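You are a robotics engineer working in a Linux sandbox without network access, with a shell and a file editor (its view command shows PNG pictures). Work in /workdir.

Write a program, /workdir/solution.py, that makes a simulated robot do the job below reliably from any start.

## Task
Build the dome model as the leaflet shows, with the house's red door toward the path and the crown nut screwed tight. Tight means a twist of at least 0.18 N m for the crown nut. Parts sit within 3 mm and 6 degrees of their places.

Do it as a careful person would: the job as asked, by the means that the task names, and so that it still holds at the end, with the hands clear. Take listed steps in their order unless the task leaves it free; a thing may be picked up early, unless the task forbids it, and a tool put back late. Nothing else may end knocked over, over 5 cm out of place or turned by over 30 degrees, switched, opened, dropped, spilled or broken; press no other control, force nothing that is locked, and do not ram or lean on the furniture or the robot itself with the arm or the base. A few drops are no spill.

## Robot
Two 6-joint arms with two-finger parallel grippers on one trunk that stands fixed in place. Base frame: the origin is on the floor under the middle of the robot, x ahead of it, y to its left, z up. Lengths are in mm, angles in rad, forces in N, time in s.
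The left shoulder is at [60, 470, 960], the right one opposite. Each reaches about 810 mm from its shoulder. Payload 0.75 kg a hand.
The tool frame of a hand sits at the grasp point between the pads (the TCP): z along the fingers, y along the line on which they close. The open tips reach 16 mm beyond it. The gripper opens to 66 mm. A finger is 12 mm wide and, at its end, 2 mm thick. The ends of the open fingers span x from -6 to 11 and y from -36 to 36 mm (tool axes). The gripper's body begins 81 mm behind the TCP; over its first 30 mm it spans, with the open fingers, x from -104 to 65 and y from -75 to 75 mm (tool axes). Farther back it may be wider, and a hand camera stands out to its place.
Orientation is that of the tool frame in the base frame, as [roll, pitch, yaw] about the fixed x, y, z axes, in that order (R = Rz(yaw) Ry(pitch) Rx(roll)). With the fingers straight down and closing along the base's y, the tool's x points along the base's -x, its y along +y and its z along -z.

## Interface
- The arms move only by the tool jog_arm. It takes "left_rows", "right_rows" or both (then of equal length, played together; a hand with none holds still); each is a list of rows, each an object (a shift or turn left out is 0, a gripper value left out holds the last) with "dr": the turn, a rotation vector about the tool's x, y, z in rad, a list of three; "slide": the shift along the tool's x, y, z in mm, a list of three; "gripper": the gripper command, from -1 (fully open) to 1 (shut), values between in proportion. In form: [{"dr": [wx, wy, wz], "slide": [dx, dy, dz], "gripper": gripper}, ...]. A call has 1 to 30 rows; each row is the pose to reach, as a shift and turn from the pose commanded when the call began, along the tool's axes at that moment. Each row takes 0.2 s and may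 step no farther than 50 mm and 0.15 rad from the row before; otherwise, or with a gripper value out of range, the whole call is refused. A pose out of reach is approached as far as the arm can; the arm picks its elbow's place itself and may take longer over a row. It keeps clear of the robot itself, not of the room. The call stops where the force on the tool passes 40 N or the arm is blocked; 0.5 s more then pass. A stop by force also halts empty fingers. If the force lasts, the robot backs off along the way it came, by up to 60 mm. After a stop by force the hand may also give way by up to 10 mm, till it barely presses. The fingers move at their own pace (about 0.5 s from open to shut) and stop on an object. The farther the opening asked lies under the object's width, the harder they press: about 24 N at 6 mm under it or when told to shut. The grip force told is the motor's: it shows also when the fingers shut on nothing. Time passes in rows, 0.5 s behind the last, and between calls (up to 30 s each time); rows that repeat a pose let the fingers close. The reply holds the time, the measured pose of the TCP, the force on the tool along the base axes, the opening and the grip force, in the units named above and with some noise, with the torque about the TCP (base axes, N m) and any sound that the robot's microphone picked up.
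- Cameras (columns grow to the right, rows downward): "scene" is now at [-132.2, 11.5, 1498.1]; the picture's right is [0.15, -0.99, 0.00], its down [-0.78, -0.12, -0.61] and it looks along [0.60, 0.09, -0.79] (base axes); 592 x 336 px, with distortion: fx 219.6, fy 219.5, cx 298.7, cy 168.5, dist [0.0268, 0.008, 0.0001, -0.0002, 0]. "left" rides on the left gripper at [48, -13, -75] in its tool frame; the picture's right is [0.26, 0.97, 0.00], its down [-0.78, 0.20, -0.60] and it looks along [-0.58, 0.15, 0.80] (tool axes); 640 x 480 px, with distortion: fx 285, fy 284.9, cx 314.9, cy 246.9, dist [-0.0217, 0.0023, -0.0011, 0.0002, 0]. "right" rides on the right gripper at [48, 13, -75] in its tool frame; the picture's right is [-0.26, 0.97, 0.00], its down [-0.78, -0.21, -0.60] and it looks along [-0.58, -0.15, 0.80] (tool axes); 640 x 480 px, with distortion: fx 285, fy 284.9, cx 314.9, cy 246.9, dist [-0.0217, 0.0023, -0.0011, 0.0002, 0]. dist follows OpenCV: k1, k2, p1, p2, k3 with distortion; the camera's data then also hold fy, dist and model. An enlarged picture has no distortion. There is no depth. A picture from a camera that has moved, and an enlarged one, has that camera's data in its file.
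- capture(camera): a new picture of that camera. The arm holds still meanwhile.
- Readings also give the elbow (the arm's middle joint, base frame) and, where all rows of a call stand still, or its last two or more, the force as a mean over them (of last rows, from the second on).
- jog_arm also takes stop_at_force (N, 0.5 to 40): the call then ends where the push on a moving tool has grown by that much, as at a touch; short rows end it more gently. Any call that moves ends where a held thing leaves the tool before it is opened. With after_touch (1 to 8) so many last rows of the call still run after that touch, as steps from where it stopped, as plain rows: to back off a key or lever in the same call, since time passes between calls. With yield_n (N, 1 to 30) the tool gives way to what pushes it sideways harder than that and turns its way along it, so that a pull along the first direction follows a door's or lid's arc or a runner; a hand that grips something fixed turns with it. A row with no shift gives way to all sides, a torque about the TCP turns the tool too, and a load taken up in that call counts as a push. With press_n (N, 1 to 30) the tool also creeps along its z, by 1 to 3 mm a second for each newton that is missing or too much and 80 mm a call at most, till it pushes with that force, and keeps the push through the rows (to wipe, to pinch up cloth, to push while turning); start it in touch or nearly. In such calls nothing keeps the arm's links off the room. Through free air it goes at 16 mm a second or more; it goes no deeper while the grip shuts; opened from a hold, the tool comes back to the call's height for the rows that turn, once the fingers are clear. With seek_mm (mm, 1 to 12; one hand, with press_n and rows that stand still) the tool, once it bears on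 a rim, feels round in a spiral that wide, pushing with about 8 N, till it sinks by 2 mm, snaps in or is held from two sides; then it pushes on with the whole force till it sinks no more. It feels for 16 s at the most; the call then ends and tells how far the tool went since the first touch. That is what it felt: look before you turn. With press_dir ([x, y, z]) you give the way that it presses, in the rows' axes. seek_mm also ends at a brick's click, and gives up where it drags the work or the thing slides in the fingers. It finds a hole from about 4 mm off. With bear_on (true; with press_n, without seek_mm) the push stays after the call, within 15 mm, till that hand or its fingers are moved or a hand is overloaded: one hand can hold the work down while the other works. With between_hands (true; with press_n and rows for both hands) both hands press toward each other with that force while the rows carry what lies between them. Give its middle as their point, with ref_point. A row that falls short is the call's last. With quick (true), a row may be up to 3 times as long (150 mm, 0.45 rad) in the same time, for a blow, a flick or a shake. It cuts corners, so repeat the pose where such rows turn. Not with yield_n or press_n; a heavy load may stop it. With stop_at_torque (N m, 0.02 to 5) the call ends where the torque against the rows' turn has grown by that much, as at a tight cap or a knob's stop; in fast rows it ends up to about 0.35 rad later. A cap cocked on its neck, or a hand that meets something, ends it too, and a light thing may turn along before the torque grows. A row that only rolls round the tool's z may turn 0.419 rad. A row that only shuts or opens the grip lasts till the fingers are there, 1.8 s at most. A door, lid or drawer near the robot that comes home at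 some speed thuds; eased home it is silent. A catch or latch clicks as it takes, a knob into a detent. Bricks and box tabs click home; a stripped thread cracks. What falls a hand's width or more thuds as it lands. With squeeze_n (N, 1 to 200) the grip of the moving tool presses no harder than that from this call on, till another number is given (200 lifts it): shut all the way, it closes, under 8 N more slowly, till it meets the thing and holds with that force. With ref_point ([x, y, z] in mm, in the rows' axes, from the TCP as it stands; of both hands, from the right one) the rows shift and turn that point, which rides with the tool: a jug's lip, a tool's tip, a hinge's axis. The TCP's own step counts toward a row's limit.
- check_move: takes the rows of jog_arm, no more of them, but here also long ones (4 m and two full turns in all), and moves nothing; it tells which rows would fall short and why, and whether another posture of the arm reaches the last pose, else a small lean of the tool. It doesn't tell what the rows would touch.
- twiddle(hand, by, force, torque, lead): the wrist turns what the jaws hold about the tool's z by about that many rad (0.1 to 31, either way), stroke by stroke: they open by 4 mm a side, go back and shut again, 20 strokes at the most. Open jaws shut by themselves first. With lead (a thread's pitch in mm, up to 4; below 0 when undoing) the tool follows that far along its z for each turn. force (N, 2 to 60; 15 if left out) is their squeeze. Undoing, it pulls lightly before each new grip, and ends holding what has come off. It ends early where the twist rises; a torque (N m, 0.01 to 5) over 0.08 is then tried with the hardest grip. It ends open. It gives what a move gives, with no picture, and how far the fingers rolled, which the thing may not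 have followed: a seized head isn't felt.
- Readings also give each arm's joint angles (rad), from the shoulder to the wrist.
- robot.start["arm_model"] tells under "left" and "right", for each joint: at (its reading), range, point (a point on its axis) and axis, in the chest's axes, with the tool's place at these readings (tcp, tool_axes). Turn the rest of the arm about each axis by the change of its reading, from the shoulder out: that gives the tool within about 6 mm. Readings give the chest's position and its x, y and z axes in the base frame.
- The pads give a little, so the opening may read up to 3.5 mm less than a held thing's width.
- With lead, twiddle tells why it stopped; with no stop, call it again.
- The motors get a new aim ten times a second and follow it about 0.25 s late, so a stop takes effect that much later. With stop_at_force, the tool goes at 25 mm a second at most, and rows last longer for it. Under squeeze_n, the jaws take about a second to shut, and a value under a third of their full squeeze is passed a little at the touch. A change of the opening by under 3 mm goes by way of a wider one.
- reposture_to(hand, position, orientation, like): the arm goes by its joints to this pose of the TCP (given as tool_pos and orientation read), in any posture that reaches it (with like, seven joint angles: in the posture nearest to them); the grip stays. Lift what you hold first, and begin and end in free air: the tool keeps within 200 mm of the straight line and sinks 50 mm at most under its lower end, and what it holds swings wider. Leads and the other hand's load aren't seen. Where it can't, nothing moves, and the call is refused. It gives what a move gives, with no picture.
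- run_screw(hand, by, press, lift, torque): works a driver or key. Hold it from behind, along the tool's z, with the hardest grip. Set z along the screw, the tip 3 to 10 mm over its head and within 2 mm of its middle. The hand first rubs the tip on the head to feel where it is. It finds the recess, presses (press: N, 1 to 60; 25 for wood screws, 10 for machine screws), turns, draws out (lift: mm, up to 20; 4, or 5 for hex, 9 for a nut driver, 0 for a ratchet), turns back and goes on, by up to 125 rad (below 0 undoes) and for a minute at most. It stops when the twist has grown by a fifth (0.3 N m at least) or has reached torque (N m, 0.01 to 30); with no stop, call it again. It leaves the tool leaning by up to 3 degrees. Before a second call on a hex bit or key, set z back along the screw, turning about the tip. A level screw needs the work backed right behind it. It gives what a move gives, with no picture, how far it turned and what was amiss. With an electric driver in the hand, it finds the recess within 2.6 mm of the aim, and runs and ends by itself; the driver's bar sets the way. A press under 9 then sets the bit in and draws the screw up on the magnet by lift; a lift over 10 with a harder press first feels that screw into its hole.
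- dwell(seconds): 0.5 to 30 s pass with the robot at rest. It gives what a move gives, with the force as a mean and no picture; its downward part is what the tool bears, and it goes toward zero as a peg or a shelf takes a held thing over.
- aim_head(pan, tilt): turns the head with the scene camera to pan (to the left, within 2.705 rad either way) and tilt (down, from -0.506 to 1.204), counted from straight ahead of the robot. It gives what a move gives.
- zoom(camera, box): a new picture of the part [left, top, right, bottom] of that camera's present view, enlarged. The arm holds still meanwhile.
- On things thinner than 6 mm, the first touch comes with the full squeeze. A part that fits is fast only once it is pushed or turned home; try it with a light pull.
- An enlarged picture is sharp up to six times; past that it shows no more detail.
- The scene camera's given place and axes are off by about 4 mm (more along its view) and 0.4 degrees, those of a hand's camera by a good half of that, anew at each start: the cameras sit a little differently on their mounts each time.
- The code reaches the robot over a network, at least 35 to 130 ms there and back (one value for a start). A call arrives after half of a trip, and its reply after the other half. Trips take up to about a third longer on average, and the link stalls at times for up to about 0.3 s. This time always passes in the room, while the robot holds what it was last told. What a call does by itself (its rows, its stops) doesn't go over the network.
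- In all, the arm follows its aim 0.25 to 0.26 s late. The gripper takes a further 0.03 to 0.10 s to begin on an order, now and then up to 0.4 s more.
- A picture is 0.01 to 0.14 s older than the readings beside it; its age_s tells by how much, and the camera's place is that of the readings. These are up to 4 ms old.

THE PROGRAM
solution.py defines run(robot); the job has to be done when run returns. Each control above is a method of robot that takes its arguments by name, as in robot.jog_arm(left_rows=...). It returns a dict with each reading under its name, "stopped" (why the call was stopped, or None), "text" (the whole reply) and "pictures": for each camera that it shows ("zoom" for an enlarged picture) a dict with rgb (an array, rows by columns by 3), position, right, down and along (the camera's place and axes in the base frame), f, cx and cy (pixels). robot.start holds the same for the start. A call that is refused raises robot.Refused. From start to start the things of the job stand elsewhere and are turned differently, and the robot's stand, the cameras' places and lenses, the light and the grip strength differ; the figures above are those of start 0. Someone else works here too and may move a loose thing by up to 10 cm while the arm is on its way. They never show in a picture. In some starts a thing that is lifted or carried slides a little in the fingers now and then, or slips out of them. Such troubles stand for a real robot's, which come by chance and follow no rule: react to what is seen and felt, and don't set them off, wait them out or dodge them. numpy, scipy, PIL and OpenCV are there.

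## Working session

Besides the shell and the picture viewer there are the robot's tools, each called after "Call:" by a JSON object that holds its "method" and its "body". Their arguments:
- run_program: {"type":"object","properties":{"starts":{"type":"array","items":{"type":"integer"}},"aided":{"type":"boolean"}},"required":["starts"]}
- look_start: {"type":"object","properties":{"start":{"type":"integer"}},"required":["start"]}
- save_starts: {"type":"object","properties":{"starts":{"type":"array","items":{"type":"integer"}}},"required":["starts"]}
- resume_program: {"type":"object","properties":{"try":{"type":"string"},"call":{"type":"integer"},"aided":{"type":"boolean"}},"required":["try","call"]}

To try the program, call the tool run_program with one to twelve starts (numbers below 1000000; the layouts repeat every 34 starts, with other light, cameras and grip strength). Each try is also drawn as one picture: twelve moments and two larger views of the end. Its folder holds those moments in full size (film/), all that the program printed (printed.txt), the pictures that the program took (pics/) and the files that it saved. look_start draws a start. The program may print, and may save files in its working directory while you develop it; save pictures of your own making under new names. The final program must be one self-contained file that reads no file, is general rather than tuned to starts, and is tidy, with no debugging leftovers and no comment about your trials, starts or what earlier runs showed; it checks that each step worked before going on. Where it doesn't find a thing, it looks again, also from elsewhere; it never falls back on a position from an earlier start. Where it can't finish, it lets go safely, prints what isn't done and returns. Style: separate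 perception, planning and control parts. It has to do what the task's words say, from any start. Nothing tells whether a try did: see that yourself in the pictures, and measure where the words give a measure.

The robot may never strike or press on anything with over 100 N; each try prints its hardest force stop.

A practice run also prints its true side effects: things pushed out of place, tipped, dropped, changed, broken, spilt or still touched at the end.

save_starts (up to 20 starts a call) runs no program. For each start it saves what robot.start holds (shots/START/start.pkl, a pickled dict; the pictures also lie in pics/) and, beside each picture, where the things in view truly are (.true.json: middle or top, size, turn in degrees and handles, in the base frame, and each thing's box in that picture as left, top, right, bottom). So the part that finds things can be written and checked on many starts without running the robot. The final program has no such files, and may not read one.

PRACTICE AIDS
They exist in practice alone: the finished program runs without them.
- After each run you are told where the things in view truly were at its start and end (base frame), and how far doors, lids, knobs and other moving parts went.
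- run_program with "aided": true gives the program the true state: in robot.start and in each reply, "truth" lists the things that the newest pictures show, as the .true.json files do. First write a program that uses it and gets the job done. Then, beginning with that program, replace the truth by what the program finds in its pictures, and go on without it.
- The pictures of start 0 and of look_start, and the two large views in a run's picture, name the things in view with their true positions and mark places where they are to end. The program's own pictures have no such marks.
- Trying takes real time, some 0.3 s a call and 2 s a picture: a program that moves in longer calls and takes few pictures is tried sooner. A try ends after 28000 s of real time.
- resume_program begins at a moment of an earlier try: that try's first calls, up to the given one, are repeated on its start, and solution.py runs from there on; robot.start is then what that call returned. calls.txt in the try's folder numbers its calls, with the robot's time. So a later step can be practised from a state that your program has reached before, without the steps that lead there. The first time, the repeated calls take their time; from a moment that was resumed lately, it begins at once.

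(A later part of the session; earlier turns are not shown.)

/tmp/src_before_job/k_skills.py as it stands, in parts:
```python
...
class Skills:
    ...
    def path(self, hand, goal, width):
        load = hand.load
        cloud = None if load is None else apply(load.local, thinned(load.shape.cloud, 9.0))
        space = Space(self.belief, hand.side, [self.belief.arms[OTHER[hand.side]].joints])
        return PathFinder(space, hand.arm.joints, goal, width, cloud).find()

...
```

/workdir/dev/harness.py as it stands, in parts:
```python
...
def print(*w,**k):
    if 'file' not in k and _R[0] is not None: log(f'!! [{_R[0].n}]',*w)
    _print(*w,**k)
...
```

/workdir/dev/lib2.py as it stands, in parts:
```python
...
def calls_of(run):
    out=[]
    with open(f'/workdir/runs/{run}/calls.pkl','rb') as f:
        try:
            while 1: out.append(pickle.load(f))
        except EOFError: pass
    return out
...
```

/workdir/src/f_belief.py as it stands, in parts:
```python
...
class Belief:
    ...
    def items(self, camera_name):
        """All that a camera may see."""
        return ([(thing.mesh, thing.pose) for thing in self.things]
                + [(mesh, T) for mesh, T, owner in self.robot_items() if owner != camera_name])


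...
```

```bash
cd /workdir; cat > /tmp/q.py <<'E'
import sys; sys.path.insert(0,'/workdir/dev')
from lib2 import *
def show(run,ns):
    C={c[0]:c for c in calls_of(run)}
    for n in ns:
        _,name,a,r,t=C[n]
        if name!='jog_arm': print(n,name); continue
        side='left' if 'left_rows' in a else 'right'; rows=a[side+'_rows']
        print(n,side,len(rows),'g',rows[0].get('gripper'),{k:v for k,v in a.items() if 'rows' not in k},'last',np.array(rows[-1]['slide']),'w',r[side+'_width'],'gf',r[side+'_grip_force'],'pos',r[side+'_tool_pos'],'F',r[side+'_contact_force'],r['stopped'],'%.1fs'%t)
show('030_start0',[555,556,559,560,561,562]); print()
show('030_start0',[631,632,634,635,636,637]); print()
show('030_start0',[689,690,692,693,694,695]); print()
show('030_start4',[680,682,683,684]);print()
show('030_start4',[771,773,774,775]);print()
show('030_start2',range(538,547))
C={c[0]:c for c in calls_of('030_start0')}
print(C[560][3]['text'])
E
python3 /tmp/q.py; sed -n 398,412p runs/030_start2/log.txt | cut -c1-200
```

```text
555 right 2 g None {} last [6.089 0.187 3.535] w 23.6 gf 23.8 pos [568.5, 1.5, 920.1] F [1.4, 0.4, 6.3] None 2.5s
556 right 19 g None {} last [3.526 0.75  0.367] w 23.4 gf 23.8 pos [567.7, -0.9, 919.6] F [-2.2, -1.8, 5.0] None 10.1s
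559 right 1 g -0.012121212121211977 {} last [0. 0. 0.] w 34.8 gf 7.8 pos [567.5, -0.9, 916.9] F [2.1, -0.3, 4.6] None 3.0s
560 right 7 g None {} last [-14.469  -1.698 -79.51 ] w 36.0 gf 2.2 pos [559.8, -18.8, 939.1] F [-7.8, -7.1, 0.2] stopped in row 5 (right hand): the held thing left the tool; the commanded pose is now the measured one 2.6s
561 right 1 g -0.39393939393939403 {} last [0. 0. 0.] w 46.2 gf 0.1 pos [558.4, -18.4, 938.7] F [-6.0, -4.0, -0.1] None 1.3s
562 right 7 g None {} last [-17.166   0.615 -80.988] w 46.2 gf 0.1 pos [534.9, -57.6, 991.4] F [8.2, 6.1, -1.1] None 1.5s

631 left 21 g -0.1515151515151516 {} last [ 2.379 -6.59   5.996] w 37.8 gf 0.1 pos [566.9, 5.7, 922.6] F [1.2, -1.1, 2.5] None 5.5s
632 left 24 g 1 {} last [-7.441  3.877 -0.713] w 25.1 gf 23.6 pos [572.3, 7.4, 927.4] F [-4.9, 2.8, 2.3] None 15.6s
634 left 21 g -0.1515151515151516 {} last [ 3.161 -6.331  6.236] w 38.2 gf 0.0 pos [566.8, 4.6, 921.4] F [0.4, -1.2, 2.6] None 5.0s
635 left 24 g 1 {} last [-8.187  3.884 -1.716] w 34.4 gf 24.7 pos [572.4, 8.9, 923.1] F [-10.7, 7.9, -0.9] None 15.4s
636 left 1 g -0.34545454545454546 {} last [0. 0. 0.] w 44.4 gf 0.0 pos [571.8, 7.8, 924.1] F [-2.8, 1.4, 0.5] None 1.5s
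637 left 7 g None {} last [-13.996  -0.693 -77.52 ] w 44.4 gf 0.1 pos [561.9, 50.8, 970.4] F [11.4, -7.8, -0.3] None 1.6s

689 left 21 g -0.1515151515151516 {} last [ 3.164 -6.77   6.72 ] w 38.2 gf 0.0 pos [564.7, 2.5, 919.1] F [1.4, -1.6, 2.1] None 5.1s
690 left 24 g 1 {} last [-8.782  5.698 -0.357] w 24.2 gf 23.8 pos [572.3, 7.6, 924.5] F [-11.7, 6.9, 0.9] None 16.6s
692 left 21 g -0.1515151515151516 {} last [ 3.047 -6.474  6.235] w 38.2 gf 0.1 pos [567.0, 4.2, 918.8] F [-3.8, 4.7, 1.0] None 5.2s
693 left 24 g 1 {} last [-8.449  4.412 -1.349] w 34.3 gf 24.2 pos [571.6, 7.4, 921.7] F [-5.4, 4.4, -0.1] None 17.6s
694 left 1 g -0.3424242424242423 {} last [0. 0. 0.] w 44.3 gf 0.1 pos [570.9, 6.9, 921.6] F [-11.2, 7.1, 0.8] None 1.9s
695 left 7 g None {} last [-14.585  -1.909 -77.678] w 44.3 gf 0.1 pos [560.5, 50.6, 969.7] F [11.7, -7.8, -1.5] None 2.8s

680 right 9 g 1 {} last [1.304 1.505 0.863] w 23.7 gf 20.3 pos [514.1, -1.6, 915.3] F [-7.3, -10.7, 0.9] None 7.6s
682 right 1 g -0.021212121212121238 {} last [0. 0. 0.] w 34.7 gf 6.3 pos [513.9, -1.8, 914.1] F [-0.1, 0.8, 1.7] None 4.9s
683 right 7 g None {} last [ -8.332   1.454 -77.803] w 33.0 gf 0.1 pos [496.9, -0.6, 937.4] F [-6.3, -10.5, -0.8] stopped in row 5 (right hand): the held thing left the tool; the commanded pose is now the measured one 3.5s
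684 right 1 g -0.303030303030303 {} last [0. 0. 0.] w 42.9 gf 0.0 pos [497.5, -0.5, 937.5] F [1.8, 3.0, 2.7] None 0.9s

771 right 8 g 1 {} last [0.59  0.701 0.494] w 24.2 gf 19.9 pos [514.9, -0.7, 916.1] F [3.7, 4.9, 5.2] None 6.9s
773 right 30 g -0.1515151515151516 {} last [-14.475  -3.863  -3.265] w 38.1 gf 0.0 pos [524.6, -6.3, 927.1] F [3.5, 1.6, 2.1] None 7.0s
774 right 10 g 1 {} last [-10.691   2.698  -9.83 ] w 34.6 gf 19.9 pos [522.7, -5.9, 925.0] F [14.0, 9.9, -1.1] None 8.7s
775 right 1 g -0.35151515151515156 {} last [0. 0. 0.] w 44.6 gf 0.0 pos [522.5, -6.9, 923.6] F [13.4, 8.3, -1.3] None 2.1s

538 right 13 g -0.3878787878787877 {} last [-1.565  1.768 18.431] w 45.9 gf 0.1 pos [341.5, -361.3, 830.5] F [-2.2, -0.4, 2.5] None 2.2s
539 zoom
540 right 5 g None {} last [17.998  2.783 46.467] w 45.9 gf 0.1 pos [328.2, -346.9, 787.0] F [1.9, 0.2, 3.0] None 1.3s
541 right 3 g None {} last [ 0.329 -1.139 17.112] w 45.9 gf 0.2 pos [320.6, -337.7, 776.0] F [2.8, 0.6, 2.3] None 0.9s
542 zoom
543 right 3 g None {} last [-0.051 -0.797 21.952] w 45.9 gf 0.1 pos [310.0, -325.0, 760.3] F [1.0, -0.3, 2.0] None 1.2s
544 right 1 g 1.0 {} last [0. 0. 0.] w 34.3 gf 28.9 pos [309.6, -324.6, 760.0] F [1.8, -0.8, 3.0] None 1.1s
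545 right 1 g -0.3424242424242423 {} last [0. 0. 0.] w 44.2 gf 0.1 pos [309.4, -324.4, 760.2] F [0.5, -0.3, 1.0] None 1.1s
546 right 7 g None {} last [ -0.849  -2.378 -75.267] w 44.2 gf 0.0 pos [343.1, -361.4, 801.8] F [-0.7, -0.2, -3.2] None 1.8s
clock: 804.4
left_tool_pos: [547.3, 82.5, 962.4]
left_orientation: [-1.904, -0.649, -2.668]
left_contact_force: [1.9, -0.5, 0.3]
left_ft_torque: [0.07, -0.05, 0.02]
left_width: 66.0
left_grip_force: 0.1
left_joint angles: [0.433, 0.623, 0.0, 1.487, 1.7, 0.841, 0.183]
left_elbow: [263.1, 376.0, 1169.0]
right_tool_pos: [559.8, -18.8, 939.1]
right_orientation: [3.087, 0.852, -2.167]
right_contact_force: [-7.8, -7.1, 0.2]
right_ft_torque: [0.12, -0.08, -0.04]
right_width: 36.0
right_grip_force: 2.2
right_joint angles: [0.648, 0.716, 0.0, 1.112, 0.565, 0.576, -0.712]
right_elbow: [252.9, -324.1, 1147.0]
right joints allow a turn about the tool's z of: [3.665, -2.269]
chest position: [-0.0, -0.0, 960.0]
chest axes: [[1.0, 0.0, 0.0], [0.0, 1.0, 0.0], [0.0, 0.0, 1.0]]
head pan, tilt: [0.002, 0.852]
stopped in row 5 (right hand): the held thing left the tool; the commanded pose is now the measured one
== checkpoint 527 crown nut
   [529] look left: rack:0.58/263 base:0.73/246 hoop:0.74/121 rib:0.53/70 rib:0.78/61 rib:0.84/45 mast:0.71/42 rib:0.75/41 roof:0.60/15 nut:0.42/15 tree:0.69/14 house:0.60/11
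   [531] look right: base:0.66/253 hoop:0.76/120 rack:0.74/95 rib:0.79/59 rib:0.71/45 rib:0.72/41 mast:0.75/31 house:0.42/28 rib:0.66/22 roof:0.65/21 tree:0.85/19 rib:0.56/19 rib:0.75/18
   [532] look left: base:0.73/267 hoop:0.80/218 rib:0.57/119 rib:0.80/106 rib:0.77/84 rib:0.75/77 mast:0.72/55 tree:0.84/17 roof:0.80/17 rib:0.86/13 rib:0.87/12
   [533] look right: base:0.68/270 hoop:0.79/202 rib:0.74/98 rib:0.76/69 rib:0.70/68 mast:0.77/50 house:0.71/46 rib:0.66/42 rib:0.60/36 roof:0.84/34 rib:0.75/32 tree:0.86/31
   inspect house 0.16 roof 0.18 right tree 0.07 left tree 0.08 mast 0.09 rib 1 0.27 rib 2 0.24 rib 3 0.22 rib 4 0.10 rib 5 0.33 rib 6 0.06 hoop 0.47
   [534] look scene: base:0.73/214 rack:0.80/199 hoop:0.84/156 rib:0.72/36 house:0.47/32 rib:0.76/32 mast:0.77/27 rib:0.48/27 rib:0.59/23 roof:0.38/22 rib:0.78/19 rib:0.74/14
   [535] look scene: base:0.73/220 hoop:0.83/167 house:0.51/35 rib:0.81/35 rib:0.73/35 mast:0.78/32 rib:0.58/31 roof:0.57/30 rib:0.59/27 rib:0.85/18 rib:0.44/9
   [536] look scene: 
[536] step nut pick 0.92 right [ 0.   0.  14.5] 25.8 1.0s
   [539] look right: base:0.64/177 nut:0.67/57 tree:0.77/22 rib:0.70/15 mast:0.70/9
   [542] look right: nut:0.64/80
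!! [544] Setback: the right fingers did not close on the nut as planned
== checkpoint 544 recover
   [550] look scene: base:0.74/236 rack:0.79/211 hoop:0.83/158 rib:0.75/34 rib:0.73/33 house:0.48/32 rib:0.54/28 mast:0.82/26 rib:0.59/24 roof:0.50/21 rib:0.74/19 rib:0.70/15
```

```bash
cd /workdir; ls runs/030_start4 | grep -v ck_; grep -nE "swing|stroke|   nut |!!|\] !" runs/030_start4/log.txt | cut -c1-110 | sed 's/mast.*//' | tail -24
```

```text
calls.pkl
calls.txt
film
film.png
log.txt
looks.pkl
pics
printed.txt
solution.py
1218:   [1457] stroke 8 to 407 twist 0.17 w 23.8 18.0 [-1.4  -0.62 -1.87]
1219:   [1458] stroke 8 to 399 twist 0.17 w 24.6 21.2 [-0.9  -0.44 -1.81]
1220:   [1459] stroke 8 to 391 twist 0.11 w 25.3 20.5 [-0.53  0.1  -1.68]
1221:   [1460] stroke 8 to 383 twist -0.02 w 25.3 19.9 [ 0.09  0.17 -1.45]
1222:   [1461] stroke 8 to 375 twist 0.01 w 24.6 18.6 [ 0.14 -0.09 -1.47]
1223:   [1462] stroke 8 to 367 twist -0.10 w 23.8 17.7 [-0.94 -0.07 -1.75]
1224:   [1463] stroke 8 to 359 twist 0.22 w 24.2 19.2 [-0.9   0.14 -1.78]
1226:   nut True 138.19 
1227:   [1468] stroke 8 to 447 twist 0.27 w 24.3 21.8 [-0.67 -0.36  0.27]
1228:   [1469] stroke 8 to 439 twist 0.18 w 25.1 22.1 [-0.52  0.59  0.13]
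1229:   [1470] stroke 8 to 431 twist 0.07 w 25.3 19.7 [-0.58 -0.01  0.2 ]
1230:   [1471] stroke 8 to 423 twist 0.01 w 25.0 19.3 [-0.76 -0.59 -0.23]
1231:   [1472] stroke 8 to 415 twist -0.07 w 24.2 18.9 [-0.5  -0.32 -0.38]
1232:   [1473] stroke 8 to 407 twist 0.16 w 23.8 18.1 [-0.82 -0.01 -0.55]
1233:   [1474] stroke 8 to 399 twist 0.17 w 24.6 20.8 [-0.47 -0.41 -0.9 ]
1234:   [1475] stroke 8 to 391 twist 0.04 w 25.3 19.6 [-0.19 -0.12 -0.65]
1235:   [1476] stroke 8 to 383 twist -0.01 w 25.3 20.1 [-0.11  0.18 -0.65]
1236:   [1477] stroke 8 to 375 twist -0.07 w 24.8 18.4 [ 0.01 -0.1  -1.  ]
1237:   [1478] stroke 8 to 367 twist -0.10 w 23.8 17.6 [-0.63 -0.23 -0.99]
1238:   [1479] stroke 8 to 359 twist 0.20 w 24.2 19.4 [-1.01  0.09 -0.84]
1240:   nut True 138.19 
1241:   [1483] stroke 8 to 447 twist 0.32 w 24.2 21.8 [-0.6  -1.18 -1.75]
1243:   nut True 138.22 
1250:!! [1494] The model is built and the crown nut is tight.
```

```bash
cd /workdir; cat src/i_grasps.py
```

```text
# =============================================================================
# Planning: grasps, and routes from a thing's pose to its place
# =============================================================================

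OPEN = 66.0
X_AXIS, Y_AXIS = np.eye(3)[:2]
BACK, LIFT = 65.0, 42.0


def pinches(shape):
    """Where a shape can be pinched: (point, closing axis, width, how ill that suits setting it in)."""
    if shape is HOUSE:
        return [((0, 0, z), axis, width, cost + z / 100)
                for z in (17, 24) for axis, width, cost in ((Y_AXIS, 34, 0), (X_AXIS, 46, 0.1))]
    if shape is ROOF:
        return [((0, 0, 16), X_AXIS, 50, 0), ((0, 0, 13), Y_AXIS, 40, 1.2)]
    if shape is TREE:
        return [((0, 0, 41), X_AXIS, 26, 0), ((0, 0, 16), X_AXIS, 8, 1.0)]
    if shape is MAST:
        return [((0, 0, z), heading(a), width, cost) for a in np.arange(0, 60, 15) * DEG
                for z, width, cost in ((55, 13.8, 0), (85, 13.8, 0.3), (129, 54, 1.2))]
    if shape is HOOP:
        return [((108.35, 0, z), X_AXIS, 7.3, (z - 9) / 10) for z in (9, 11)]
    if shape is NUT:
        return [((0, 0, z), X_AXIS, 25.8, (z - 12.5) / 6) for z in (12.5, 14.5)] + [((0, 0, 3), X_AXIS, 38, 5)]
    faces = [(rib_point(RIB_RADIUS, a), Y_AXIS, 6) for a in np.arange(12, 80, 8) * DEG]
    edges = [(rib_point(RIB_RADIUS, a), rot_y(-a)[0:3, 0], 14) for a in np.array([14, 44, 58, 72]) * DEG]
    return [(point, axis, width, -point[0] / 45 + point[2] / 200 + (width > 6) * 0.6)
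            for point, axis, width in faces + edges]


def backed(T, distance):
    """Tool poses drawn back along their fingers."""
    return T @ pose((0, 0, -distance))


def lifted(T, height):
    return pose((0, 0, height)) @ T


def doorstep(T):
    """Where a hand stops to look on its way to a grasp."""
    return lifted(backed(T, BACK), 25)


def opening(width):
    """How far the fingers open on their way to a thing."""
    return min(OPEN, width + 20)


def loosened(width):
    """How far they open to let go of it."""
    return min(OPEN, width + 10)


def symmetry_turns(shape):
    count = shape.symmetry or 24
    return np.array([pose(R=rot_z(k * 2 * np.pi / count)) for k in range(count)])


class Grasps:
    """All ways to hold a shape: tool poses in its frame. Those of one kind differ by its symmetry alone."""

    def __init__(self, shape):
        found = []
        for point, axis, width, cost in pinches(shape):
            first = unit(np.cross(axis, np.cross(axis, UP)))
            for sign, angle in itertools.product((1, -1)[:1 + shape.symmetry % 2], np.arange(-180, 180, 10) * DEG):
                z = rot(axis * angle) @ first
                tool = pose(point, np.c_[np.cross(sign * axis, z), sign * axis, z]) @ pose(-PAD)
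                if self.fits(shape, tool, width):
                    found.append((tool, width, cost))
        turns = symmetry_turns(shape)
        self.tools = np.array([turn @ tool for tool, _, _ in found for turn in turns])
        self.widths, self.costs = np.repeat([row[1:] for row in found], len(turns), axis=0).T
        self.copies = len(turns)

    def unlike(self, tool):
        """How much each grasp differs from a tool pose."""
        return np.linalg.norm((self.tools - tool)[:, :3] * (1, 1, 1, 0.015), axis=(1, 2))

    @staticmethod
    def fits(shape, tool, width):
        """The hand touches the shape nowhere but at the pinch."""
        points = apply(inv(tool), shape.cloud)
        checks = [(0, width + 2, 0.6)] + [(back, loosened(width), 1.2) for back in (0, 12, 25, 45)]
        return all(hand_gap(side, points + (0, 0, back), gap, 3) > least
                   for back, gap, least in checks for side in SIDES[:1 + (back == 0)])


grasps_of = functools.lru_cache(None)(Grasps)


def posture_cost(side, stacks, least=0.06):
    """How ill the arm stands at the worst of several stacks of tool poses; infinite if out of reach."""
    q = solve_joints(side, np.asarray(stacks))
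    room = joint_room(q).min(0)
    jump = np.abs(q - q[0]).max((0, -1))
    straight = 1.5 * np.maximum(0.6 - q[0, ..., 4], 0) + 1.5 * np.maximum(0.85 - q[..., 2].min(0), 0)
    cost = np.maximum(1 - room / 0.3, 0) ** 2 + straight + 0.03 * np.abs(q[0, ..., 3:]).sum(-1)
    return np.where((room > least) & (jump < 0.9), cost, np.inf)


def clearance_cost(space, checks, ease=0.0):
    """Cost of the tightest of some (tool pose, opening, least clearance); infinite if one is too tight."""
    spare = 8.0
    for T, width, least in checks:
        spare = min(spare, space.hand_gap(T, width, least + max(spare, 0)) - least)
        if spare < -ease:
            return np.inf
    return 0.7 * (1 - spare / 8) ** 2


def pick_costs(space, tools, widths, more=0.0):
    """Costs of picking up with each tool pose, on top of some other costs."""
    costs = posture_cost(space.side, [tools, doorstep(tools), lifted(tools, LIFT)]) + more
    for i in np.flatnonzero(np.isfinite(costs)):
        T, wide = tools[i], opening(widths[i])
        costs[i] += clearance_cost(space, [(T, wide, 1.5), (backed(T, 20), wide, 4), (backed(T, 40), wide, 5),
                                           (doorstep(T), wide, 14), (lifted(T, 20), widths[i], 3),
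                                           (lifted(T, LIFT), widths[i], 5)])
    return costs


def place_costs(space, tools, widths, ease=0.0):
    """Costs of setting a thing down with each tool pose; ease lets the hand come closer to things."""
    costs = posture_cost(space.side, [tools, backed(tools, BACK), lifted(tools, LIFT + 15)], 0.1 - 0.03 * ease)
    for i in np.flatnonzero(np.isfinite(costs)):
        T, wide = tools[i], loosened(widths[i])
        costs[i] += clearance_cost(space, [(T, wide, 1.5), (backed(T, 20), wide, 4), (backed(T, 40), wide, 5),
                                           (backed(T, BACK), wide, 8), (lifted(T, 20), widths[i], 3),
                                           (lifted(T, LIFT), widths[i], 6)], ease)
    return costs


def way_out(space, T, width):
    """A pose to which an empty hand can go straight from among things; back along its fingers if that is free."""
    def merit(end):
        joints = solve_joints(space.side, np.array([between(T, end, share) for share in (0.15, 0.3, 0.5, 0.75, 1)]))
        return sum(min(space.arm_gap(q, width, most=4), 4) for q in joints) + 300 * min(joint_room(joints).min(), 0)
    ends = [backed(T, BACK), doorstep(T), backed(T, 30), lifted(T, LIFT)]
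    return ends[np.argmax([merit(end) - 2 * k for k, end in enumerate(ends)])]


class Hold:
    """A hand on a thing: the tool's pose in the thing's frame."""

    def __init__(self, side, tool, width):
        self.side, self.tool, self.width = side, tool, width


class Step:
    """The next step on a thing's way, with the cost of the whole way.

    Its kind is "pick" (with a hold), "hand over" (to a hold, at a pose), "set down" or "set in" (at a pose).
    """

    def __init__(self, cost, kind=None, hold=None, at=None):
        self.cost, self.kind, self.hold, self.at = cost, kind, hold, at


MEETING_TURNS = Rotation.random(700, random_state=0).as_matrix()
SET_DOWN_COST = {HOUSE: 1.2, ROOF: 1.2, NUT: 1.2, TREE: 2.2, MAST: 5.0}
SET_DOWN_SPOTS = ([(-55, y, TURF) for y in (-68, 68)] + [(x, y, 0) for x, side in ((-150, 115), (-110, 160), (-50, 195))
                                                         for y in (-side, side)])


class Router:
    """Plans how a thing gets to its place: which hand picks it up, and how it changes hands on the way."""

    HANDOVER = 1.2

    def __init__(self, belief, thing, goal, failed=()):
        self.belief, self.thing, self.goal = belief, thing, goal
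        self.grasps = grasps = grasps_of(thing.shape)
        self.spaces = {side: Space(belief, side, skip=[thing]) for side in SIDES}
        self.placing, self.retaking = {}, {}
        self.shunning = {side: np.zeros(len(grasps.tools)) for side in SIDES}
        for hold in failed:
            self.shunning[hold.side] += 0.8 * np.exp(-(grasps.unlike(hold.tool) / 0.7) ** 2)
        for side in SIDES:
            costs = place_costs(self.spaces[side], goal @ grasps.tools, grasps.widths) + grasps.costs
            self.placing[side] = np.repeat(costs.reshape(-1, grasps.copies).min(1), grasps.copies) + self.shunning[side]

    def hold(self, side, index):
        return Hold(side, self.grasps.tools[index], self.grasps.widths[index])

    def varied(self, costs, count, apart=0.3):
        """Indices of some cheap grasps that are unlike each other."""
        chosen, costs = [], costs.copy()
        while len(chosen) < count and np.isfinite(costs.min()):
            chosen.append(int(np.argmin(costs)))
            costs[self.grasps.unlike(self.grasps.tools[chosen[-1]]) < 1.5 * apart] = np.inf
        return chosen

    def setting_in(self, hold):
        """The way straight to the cheapest of the equivalent goals."""
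        goals = self.goal @ symmetry_turns(self.thing.shape)
        costs = place_costs(self.spaces[hold.side], goals @ hold.tool, np.full(len(goals), hold.width), ease=2.5)
        like = np.argmin(self.grasps.unlike(hold.tool))
        cost = costs.min() + self.grasps.costs[like] + self.shunning[hold.side][like] - 0.4
        return Step(cost, "set in", at=goals[np.argmin(costs)])

    @staticmethod
    def sharing_cost(giver, taker):
        """Cost of two hands being on the thing together; infinite if they would touch."""
        spare = 12.0
        for taker_back, giver_back in ((0, 0), (15, 0), (0, 15), (35, 0), (0, 35), (BACK, 0), (0, BACK)):
            T = inv(backed(taker.tool, taker_back)) @ backed(giver.tool, giver_back)
            for width in (giver.width, loosened(giver.width)):
                points = apply(T, hand_cloud(giver.side, width))
                spare = min(spare, hand_gap(taker.side, points, opening(taker.width), spare + 5) - 5)
                if spare < 0:
                    return np.inf
        return 0.6 * (1 - spare / 12) ** 2

    def meeting(self, giver, taker):
        """The cheapest pose of the thing in the air that both hands reach, with its cost."""
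        middle = (giver.tool[:3, 3] + taker.tool[:3, 3]) / 2
        x, _, table = self.belief.base.pose[:3, 3]
        poses = np.tile(np.eye(4), (4, len(MEETING_TURNS), 1, 1))
        poses[..., :3, :3] = MEETING_TURNS
        x = np.clip(x - 150, 320, 380)
        places = np.array([(x, 0, table + 210), (x, 70, table + 230), (x, -70, table + 230), (x, 0, table + 290)])
        poses[..., :3, 3] = places[:, None] - MEETING_TURNS @ middle
        poses = poses.reshape(-1, 4, 4)
        costs = (poses[:, :3, :3] @ middle + poses[:, :3, 3] - table - 210)[:, 2] / 400
        for hold in (giver, taker):
            costs = costs + posture_cost(hold.side, [poses @ hold.tool, poses @ backed(hold.tool, BACK)])
        for i in np.argsort(costs)[:25]:
            if np.isfinite(costs[i]) and self.can_meet(poses[i], giver, taker):
                return 0.5 * costs[i], poses[i]
        return np.inf, None

    def can_meet(self, T, giver, taker):
        if self.spaces["left"].load_gap(apply(T, self.thing.shape.cloud[::5]), 30) < 25:
            return False
        joints = {hold.side: solve_joints(hold.side, T @ hold.tool) for hold in (giver, taker)}
        for side, q in joints.items():
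            elbow, wrist = arm_frames(side, q)[1][2:4]
            other = arm_cloud(OTHER[side], joints[OTHER[side]], OPEN)
            if self.spaces[side].arm_gap(q, OPEN, most=35) < 30 or segment_gaps(other, elbow, wrist).min() < 80:
                return False
        return True

    def one_handover(self, giver, limit):
        """The cheapest way with one handover, if it costs less than a limit."""
        side, best, tried = OTHER[giver.side], Step(limit), 0
        for i in self.varied(self.placing[side], 60, 0.2):
            cost = self.placing[side][i] + self.HANDOVER
            if cost >= best.cost or tried >= 12:
                break
            taker = self.hold(side, i)
            cost += self.sharing_cost(giver, taker)
            if cost < best.cost:
                more, T = self.meeting(giver, taker)
                tried += 1
                if cost + more < best.cost:
                    best = Step(cost + more, "hand over", taker, T)
        return best

    def two_handovers(self, giver, limit):
        """Likewise, where the thing comes back to the hand that has it."""
        best, tried = Step(limit), 0
        least = self.placing[giver.side].min() + 2 * self.HANDOVER
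        weight = np.linalg.norm(self.grasps.tools[:, :3, 3] - self.thing.shape.centre, axis=1) / 300
        for i in self.varied(weight + self.grasps.costs / 10, 90, 0.5):
            if least >= best.cost or tried >= 8:
                break
            taker = self.hold(OTHER[giver.side], i)
            cost = self.HANDOVER + self.sharing_cost(giver, taker)
            if cost + least - self.HANDOVER < best.cost:
                more, T = self.meeting(giver, taker)
                if T is not None:
                    rest = self.one_handover(taker, best.cost - cost - more)
                    tried += 1
                    if rest.kind:
                        best = Step(cost + more + rest.cost, "hand over", taker, T)
        return best

    def retaking_cost(self, T):
        """Cost of the way on for the thing where it stands at T."""
        turn = wrap(yaw_of(T), 2 * np.pi / (self.thing.shape.symmetry or 24))
        key = (*T[:3, 3].round(), round(turn, 2))
        if key not in self.retaking:
            tools = T @ self.grasps.tools
            self.retaking[key] = min(pick_costs(self.spaces[side], tools, self.grasps.widths, self.placing[side]).min()
                                     for side in SIDES)
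        return self.retaking[key]

    def setting_down(self, giver, limit):
        """Likewise, where the thing is stood up on the way and picked up anew."""
        best, space, shape = Step(limit), self.spaces[giver.side], self.thing.shape
        first = SET_DOWN_COST.get(shape, np.inf)
        least = first + min(costs.min() for costs in self.placing.values())
        for spot in SET_DOWN_SPOTS if least < limit else ():
            T = self.belief.base.pose @ pose(spot)
            if space.tree.query(apply(T, shape.cloud[::3] + 14 * UP))[0].min() < 13:
                continue
            poses = T @ np.array([pose(R=rot_z(turn)) for turn in np.arange(0, 360, 30) * DEG])
            costs = place_costs(space, poses @ giver.tool, np.full(len(poses), giver.width))
            for i in np.flatnonzero(costs + least < best.cost):
                cost = first + costs[i] + self.retaking_cost(poses[i])
                if cost < best.cost:
                    best = Step(cost, "set down", at=poses[i])
        return best

    def onward(self, hold):
        """The next step for a thing that is held; its kind is None if there is no way."""
        best = self.setting_in(hold)
        best = best if np.isfinite(best.cost) else Step(np.inf)
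        for way in (self.one_handover, self.setting_down, self.two_handovers):
            step = way(hold, best.cost)
            best = step if step.kind else best
        return best

    def pick(self):
        """The first step for a thing that stands or lies about."""
        tools = self.thing.pose @ self.grasps.tools
        picking = {side: pick_costs(self.spaces[side], tools, self.grasps.widths, self.shunning[side]) for side in SIDES}
        best = Step(np.inf)
        for side in SIDES:
            costs = picking[side] + self.placing[side]
            if costs.min() < best.cost:
                best = Step(costs.min(), "pick", self.hold(side, np.argmin(costs)))
        for way, choices in ((self.setting_down, 3), (self.one_handover, 8), (self.two_handovers, 2)):
            for side in SIDES:
                costs = picking[side] + self.grasps.costs / 10
                for i in self.varied(costs, choices, 0.4):
                    rest = way(self.hold(side, i), best.cost - costs[i])
                    if rest.kind:
                        best = Step(costs[i] + rest.cost, "pick", self.hold(side, i))
        return best
```

```bash
cd /workdir; cat src/h_space.py src/i_views.py
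```

```text
# =============================================================================
# Planning: free space and paths
# =============================================================================

class Solids:
    """Convex solids, each given by its corners."""

    def __init__(self, corner_sets):
        hulls = [np.unique(ConvexHull(corners).equations.round(5), axis=0) for corners in corner_sets]
        self.planes, self.firsts = np.concatenate(hulls), np.cumsum([0] + [len(h) for h in hulls[:-1]])
        self.corners = np.concatenate(corner_sets)
        self.middle, self.half = (self.corners.max(0) + self.corners.min(0)) / 2, np.ptp(self.corners, axis=0) / 2

    def gap(self, points, most):
        """Distance to the nearest of the points, up to most; below zero if one is inside."""
        near = np.abs(points - self.middle) < self.half + most
        points = points[near[:, 0] & near[:, 1] & near[:, 2]]
        if not len(points):
            return most
        heights = self.planes[:, :3] @ points.T + self.planes[:, 3:]
        return min(most, np.maximum.reduceat(heights, self.firsts).min())


def box_corners(low, high):
    return np.array(list(itertools.product(*zip(low, high))), float)


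FINGER_SOLIDS = Solids([FINGERS[1].points[:24], FINGERS[1].points[20:]])
BODY_SOLIDS = {side: Solids([box_corners(*box) for box in HAND_BOXES + (camera_box(side),)]) for side in SIDES}
FINGER_CLOUD = surface_points(FINGERS[1], 7.0)
BODY_CLOUD = {side: surface_points(boxes_mesh(HAND_BOXES + (camera_box(side),)), 14.0) for side in SIDES}
LINK_CLOUD = surface_points(LINK_MESH, 22.0)
BODY_MARGIN, LINK_RADIUS = 4.0, 50.0


def hand_gap(side, points, width, most):
    """Clearance of a hand to points in its tool's frame."""
    folded = points.copy()
    folded[:, 1] = np.abs(folded[:, 1]) - width / 2
    return min(FINGER_SOLIDS.gap(folded, most), BODY_SOLIDS[side].gap(points, most + BODY_MARGIN) - BODY_MARGIN)


def both_fingers(points, width):
    points = points + (0, width / 2, 0)
    return np.concatenate([points, points * (1, -1, 1)])


def hand_cloud(side, width):
    return np.concatenate([both_fingers(FINGER_CLOUD, width), BODY_CLOUD[side]])


def arm_cloud(side, q, width):
    clouds = [apply(T, LINK_CLOUD) for T in link_poses(side, q)]
    return np.concatenate(clouds + [apply(tool_pose(side, q), hand_cloud(side, width))])


def segment_gaps(points, a, b):
    """Distances of points to a straight line between a and b."""
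    share = np.clip((points - a) @ (b - a) / ((b - a) @ (b - a)), 0, 1)
    return np.linalg.norm(points - a - share[:, None] * (b - a), axis=1)


class Space:
    """All that one arm has to keep clear of. The other arm counts at each of the postures given for it."""

    MOST = 60.0

    def __init__(self, belief, side, postures=(), skip=()):
        self.side, other = side, belief.arms[OTHER[side]]
        self.middle, self.table = belief.table.pose[:2, 3], belief.table.pose[2, 3]
        things = [thing for thing in belief.things if thing not in skip and thing.parent not in belief.arms.values()]
        clouds = [apply(thing.pose, thing.shape.cloud) for thing in things]
        for q in postures:
            clouds.append(arm_cloud(other.side, q, other.width))
            T = tool_pose(other.side, q)
            clouds += [apply(T @ thing.local, thing.shape.cloud) for thing in belief.held(other) if thing not in skip]
        points = np.concatenate(clouds + [belief.cameras["scene"].pose[None, :3, 3]])
        self.points = points[points[:, 2] > self.table + 1]
        self.sparse = thinned(self.points, 20.0)
        self.tree = cKDTree(self.points)

    def floor(self, points):
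        """Height of what is not modelled: the table, the robot's own deck and the things behind the model."""
        x, y = points[:, 0], points[:, 1]
        return np.maximum.reduce([
            np.full(len(x), self.table),
            np.minimum(850, 850 + 4 * (190 - x)),
            np.minimum(1010, 1010 + 4 * (100 - np.hypot(x - 60, np.abs(y) - 470))),
            np.minimum(self.table + 280, self.table + 4 * (x - self.middle[0] - 215))])

    def height(self, points):
        return float((points[:, 2] - self.floor(points)).min())

    def hand_gap(self, T, width, most=MOST):
        local = (self.points - T[:3, 3]) @ T[:3, :3]
        return min(hand_gap(self.side, local, width, most),
                   self.height(apply(T, both_fingers(FINGER_SOLIDS.corners, width))),
                   self.height(apply(T, BODY_SOLIDS[self.side].corners)) - BODY_MARGIN)

    def load_gap(self, points, most=MOST):
        return min(most, self.height(points), self.tree.query(points, distance_upper_bound=most)[0].min() - 4)

    def arm_gap(self, q, width, load=None, most=MOST):
        """Clearance of a whole arm; load is a cloud of points in its tool's frame."""
        _, points, T = arm_frames(self.side, q)
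        elbow, wrist = points[2], points[3]
        links = min(segment_gaps(self.sparse, elbow, wrist).min(), self.height(np.array([elbow, wrist])))
        gap = min(links - LINK_RADIUS, self.hand_gap(T, width, most))
        if load is not None:
            load = apply(T, load)
            own = min(segment_gaps(load, elbow, wrist).min(), segment_gaps(load, points[1], elbow).min())
            gap = min(gap, own - LINK_RADIUS, self.load_gap(load, most))
        return gap


class PathFinder:
    """Finds a path in joint space. Near its ends it may come as close to things as the ends are."""

    SCALE = np.array([550.0, 550.0, 450.0, 170.0, 220.0, 130.0])

    def __init__(self, space, start, goal, width, load=None):
        self.space, self.ends, self.width, self.load = space, (start, goal), width, load
        self.end_gaps = [space.arm_gap(q, width, load) for q in self.ends]
        self.random, self.margin = np.random.default_rng(1), 0.0

    def distance(self, a, b):
        return np.linalg.norm((a - b) * self.SCALE, axis=-1)

    def slack(self, q):
        needed = min([self.margin] + [gap - 3 + 0.12 * self.distance(q, end)
                                      for end, gap in zip(self.ends, self.end_gaps)])
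        return self.space.arm_gap(q, self.width, self.load, max(needed, 0) + 30) - needed

    def free_share(self, a, b):
        """How much of the straight way from a to b is free."""
        length, gone, free = self.distance(a, b) + 1e-6, 0.0, 0.0
        while True:
            slack = self.slack(a + (b - a) * gone / length)
            if slack < 0:
                return free / length
            if gone >= length:
                return 1.0
            free, gone = gone, min(length, gone + 8 + 0.7 * slack)

    def is_free(self, path):
        return all(self.free_share(a, b) == 1 for a, b in zip(path, path[1:]))

    def raised(self, q, height):
        """The same posture with the upper arm swung up by about so much."""
        reach = norm(tool_pose(self.space.side, q)[:2, 3] - SHOULDER[self.space.side][:2])
        return np.clip(q - np.eye(6)[1] * height / max(reach, 250), JOINT_LOW, JOINT_HIGH)

    def over_the_top(self):
        start, goal = self.ends
        for up, down in sorted(itertools.product((0, 60, 130, 220), repeat=2), key=sum):
            path = [start, self.raised(start, up), self.raised(goal, down), goal]
            if self.is_free(path):
                return path
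        return None

    def by_trees(self, tries):
        """Grows a tree from each end till they meet."""
        trees = [([end], [-1]) for end in self.ends]
        low = np.maximum(np.minimum(*self.ends) - (0.5, 0.8, 0.6, 1, 0.8, 1), JOINT_LOW)
        high = np.minimum(np.maximum(*self.ends) + (0.5, 0.1, 0.6, 1, 0.8, 1), JOINT_HIGH)
        for turn in range(tries):
            aim = self.random.uniform(low, high)
            for nodes, parents in (trees[turn % 2], trees[1 - turn % 2]):
                nearest = int(np.argmin(self.distance(np.array(nodes), aim)))
                share = self.free_share(nodes[nearest], aim)
                if share == 0:
                    break
                aim = nodes[nearest] + (aim - nodes[nearest]) * share
                nodes.append(aim)
                parents.append(nearest)
            else:
                if share == 1:
                    return self.branch(*trees[0])[::-1] + self.branch(*trees[1])[1:]
        return None

    @staticmethod
    def branch(nodes, parents):
        chain = [len(nodes) - 1]
        while chain[-1]:
            chain.append(parents[chain[-1]])
        return [nodes[i] for i in chain]

    def shortened(self, path):
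        for _ in range(40 if len(path) > 2 else 0):
            i, j = np.sort(self.random.choice(len(path) - 1, 2, replace=False))
            a, b = (path[k] + (path[k + 1] - path[k]) * self.random.random() for k in (i, j))
            if self.free_share(a, b) == 1:
                path = path[:i + 1] + [a, b] + path[j + 1:]
        return path

    def find(self):
        for self.margin in (45.0, 28.0):
            path = self.over_the_top()
            if path:
                return path
        for self.margin in (35.0, 20.0):
            path = self.by_trees(250)
            if path:
                return self.shortened(path)
        return None
# =============================================================================
# Planning: where to look from
# =============================================================================

def rest_joints(side):
    """A posture beside the table, out of the scene camera's way."""
    sign = 1 if side == "left" else -1
    return solve_joints(side, pose((300, sign * 560, 1090), rot_z(sign * 0.35) @ np.diag([-1.0, 1.0, -1.0])))


def unhidden(space, eyes, targets):
    """For each eye, the share of the targets that nothing hides."""
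    rays = eyes[:, None] - targets
    steps = np.concatenate([np.arange(9, 60, 4), np.arange(60, 300, 9)])[:, None]
    points = targets[:, None] + unit(rays)[:, :, None] * np.minimum(steps, np.linalg.norm(rays, axis=2)[..., None, None])
    gaps = space.tree.query(points, distance_upper_bound=14)[0]
    return (gaps > np.clip(steps[:, 0] / 7, 2.6, 13)).all(2).mean(1)


def viewpoints(belief, space, sight, targets, preference, elevations=(20, 33, 46, 60), distances=(180, 240, 320)):
    """Postures from which a hand's camera sees some points, the best first.

    The arm keeps clear of space, the view of sight. preference gives the cost of each direction toward the camera.
    """
    middle, side = targets.mean(0), space.side
    choices = itertools.product(np.arange(0, 360, 15) * DEG, np.array(elevations) * DEG, distances)
    turns, rises, distances = np.array(list(choices)).T
    outward = np.c_[np.cos(turns) * np.cos(rises), np.sin(turns) * np.cos(rises), np.sin(rises)]
    eyes = middle + outward * distances[:, None]
    right = unit(np.cross(UP, outward))
    cameras = np.tile(np.eye(4), (len(eyes), 1, 1))
    cameras[:, :3] = np.stack([right, np.cross(-outward, right), -outward, eyes], -1)
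    aims = np.array([pose(R=rot_z(roll) @ rot(X_AXIS * -0.25)) for roll in np.arange(0, 360, 45) * DEG])
    tools = cameras[:, None] @ aims @ inv(belief.cameras[side].local)
    costs = posture_cost(side, [tools])
    reached = np.isfinite(costs).any(1)
    shares = np.zeros(len(eyes))
    shares[reached] = unhidden(sight, eyes[reached], targets)
    costs += (distances / 350 + preference(outward) + np.where(shares > 0, 2.5 * (1 - shares), np.inf))[:, None]
    joints = solve_joints(side, tools)
    costs += 0.06 * np.abs(joints - belief.arms[side].joints).sum(-1)
    for i in np.argsort(costs, axis=None)[:min(np.isfinite(costs).sum(), 400)]:
        q = joints.reshape(-1, 6)[i]
        if space.arm_gap(q, OPEN, most=42) > 40:
            yield q
```

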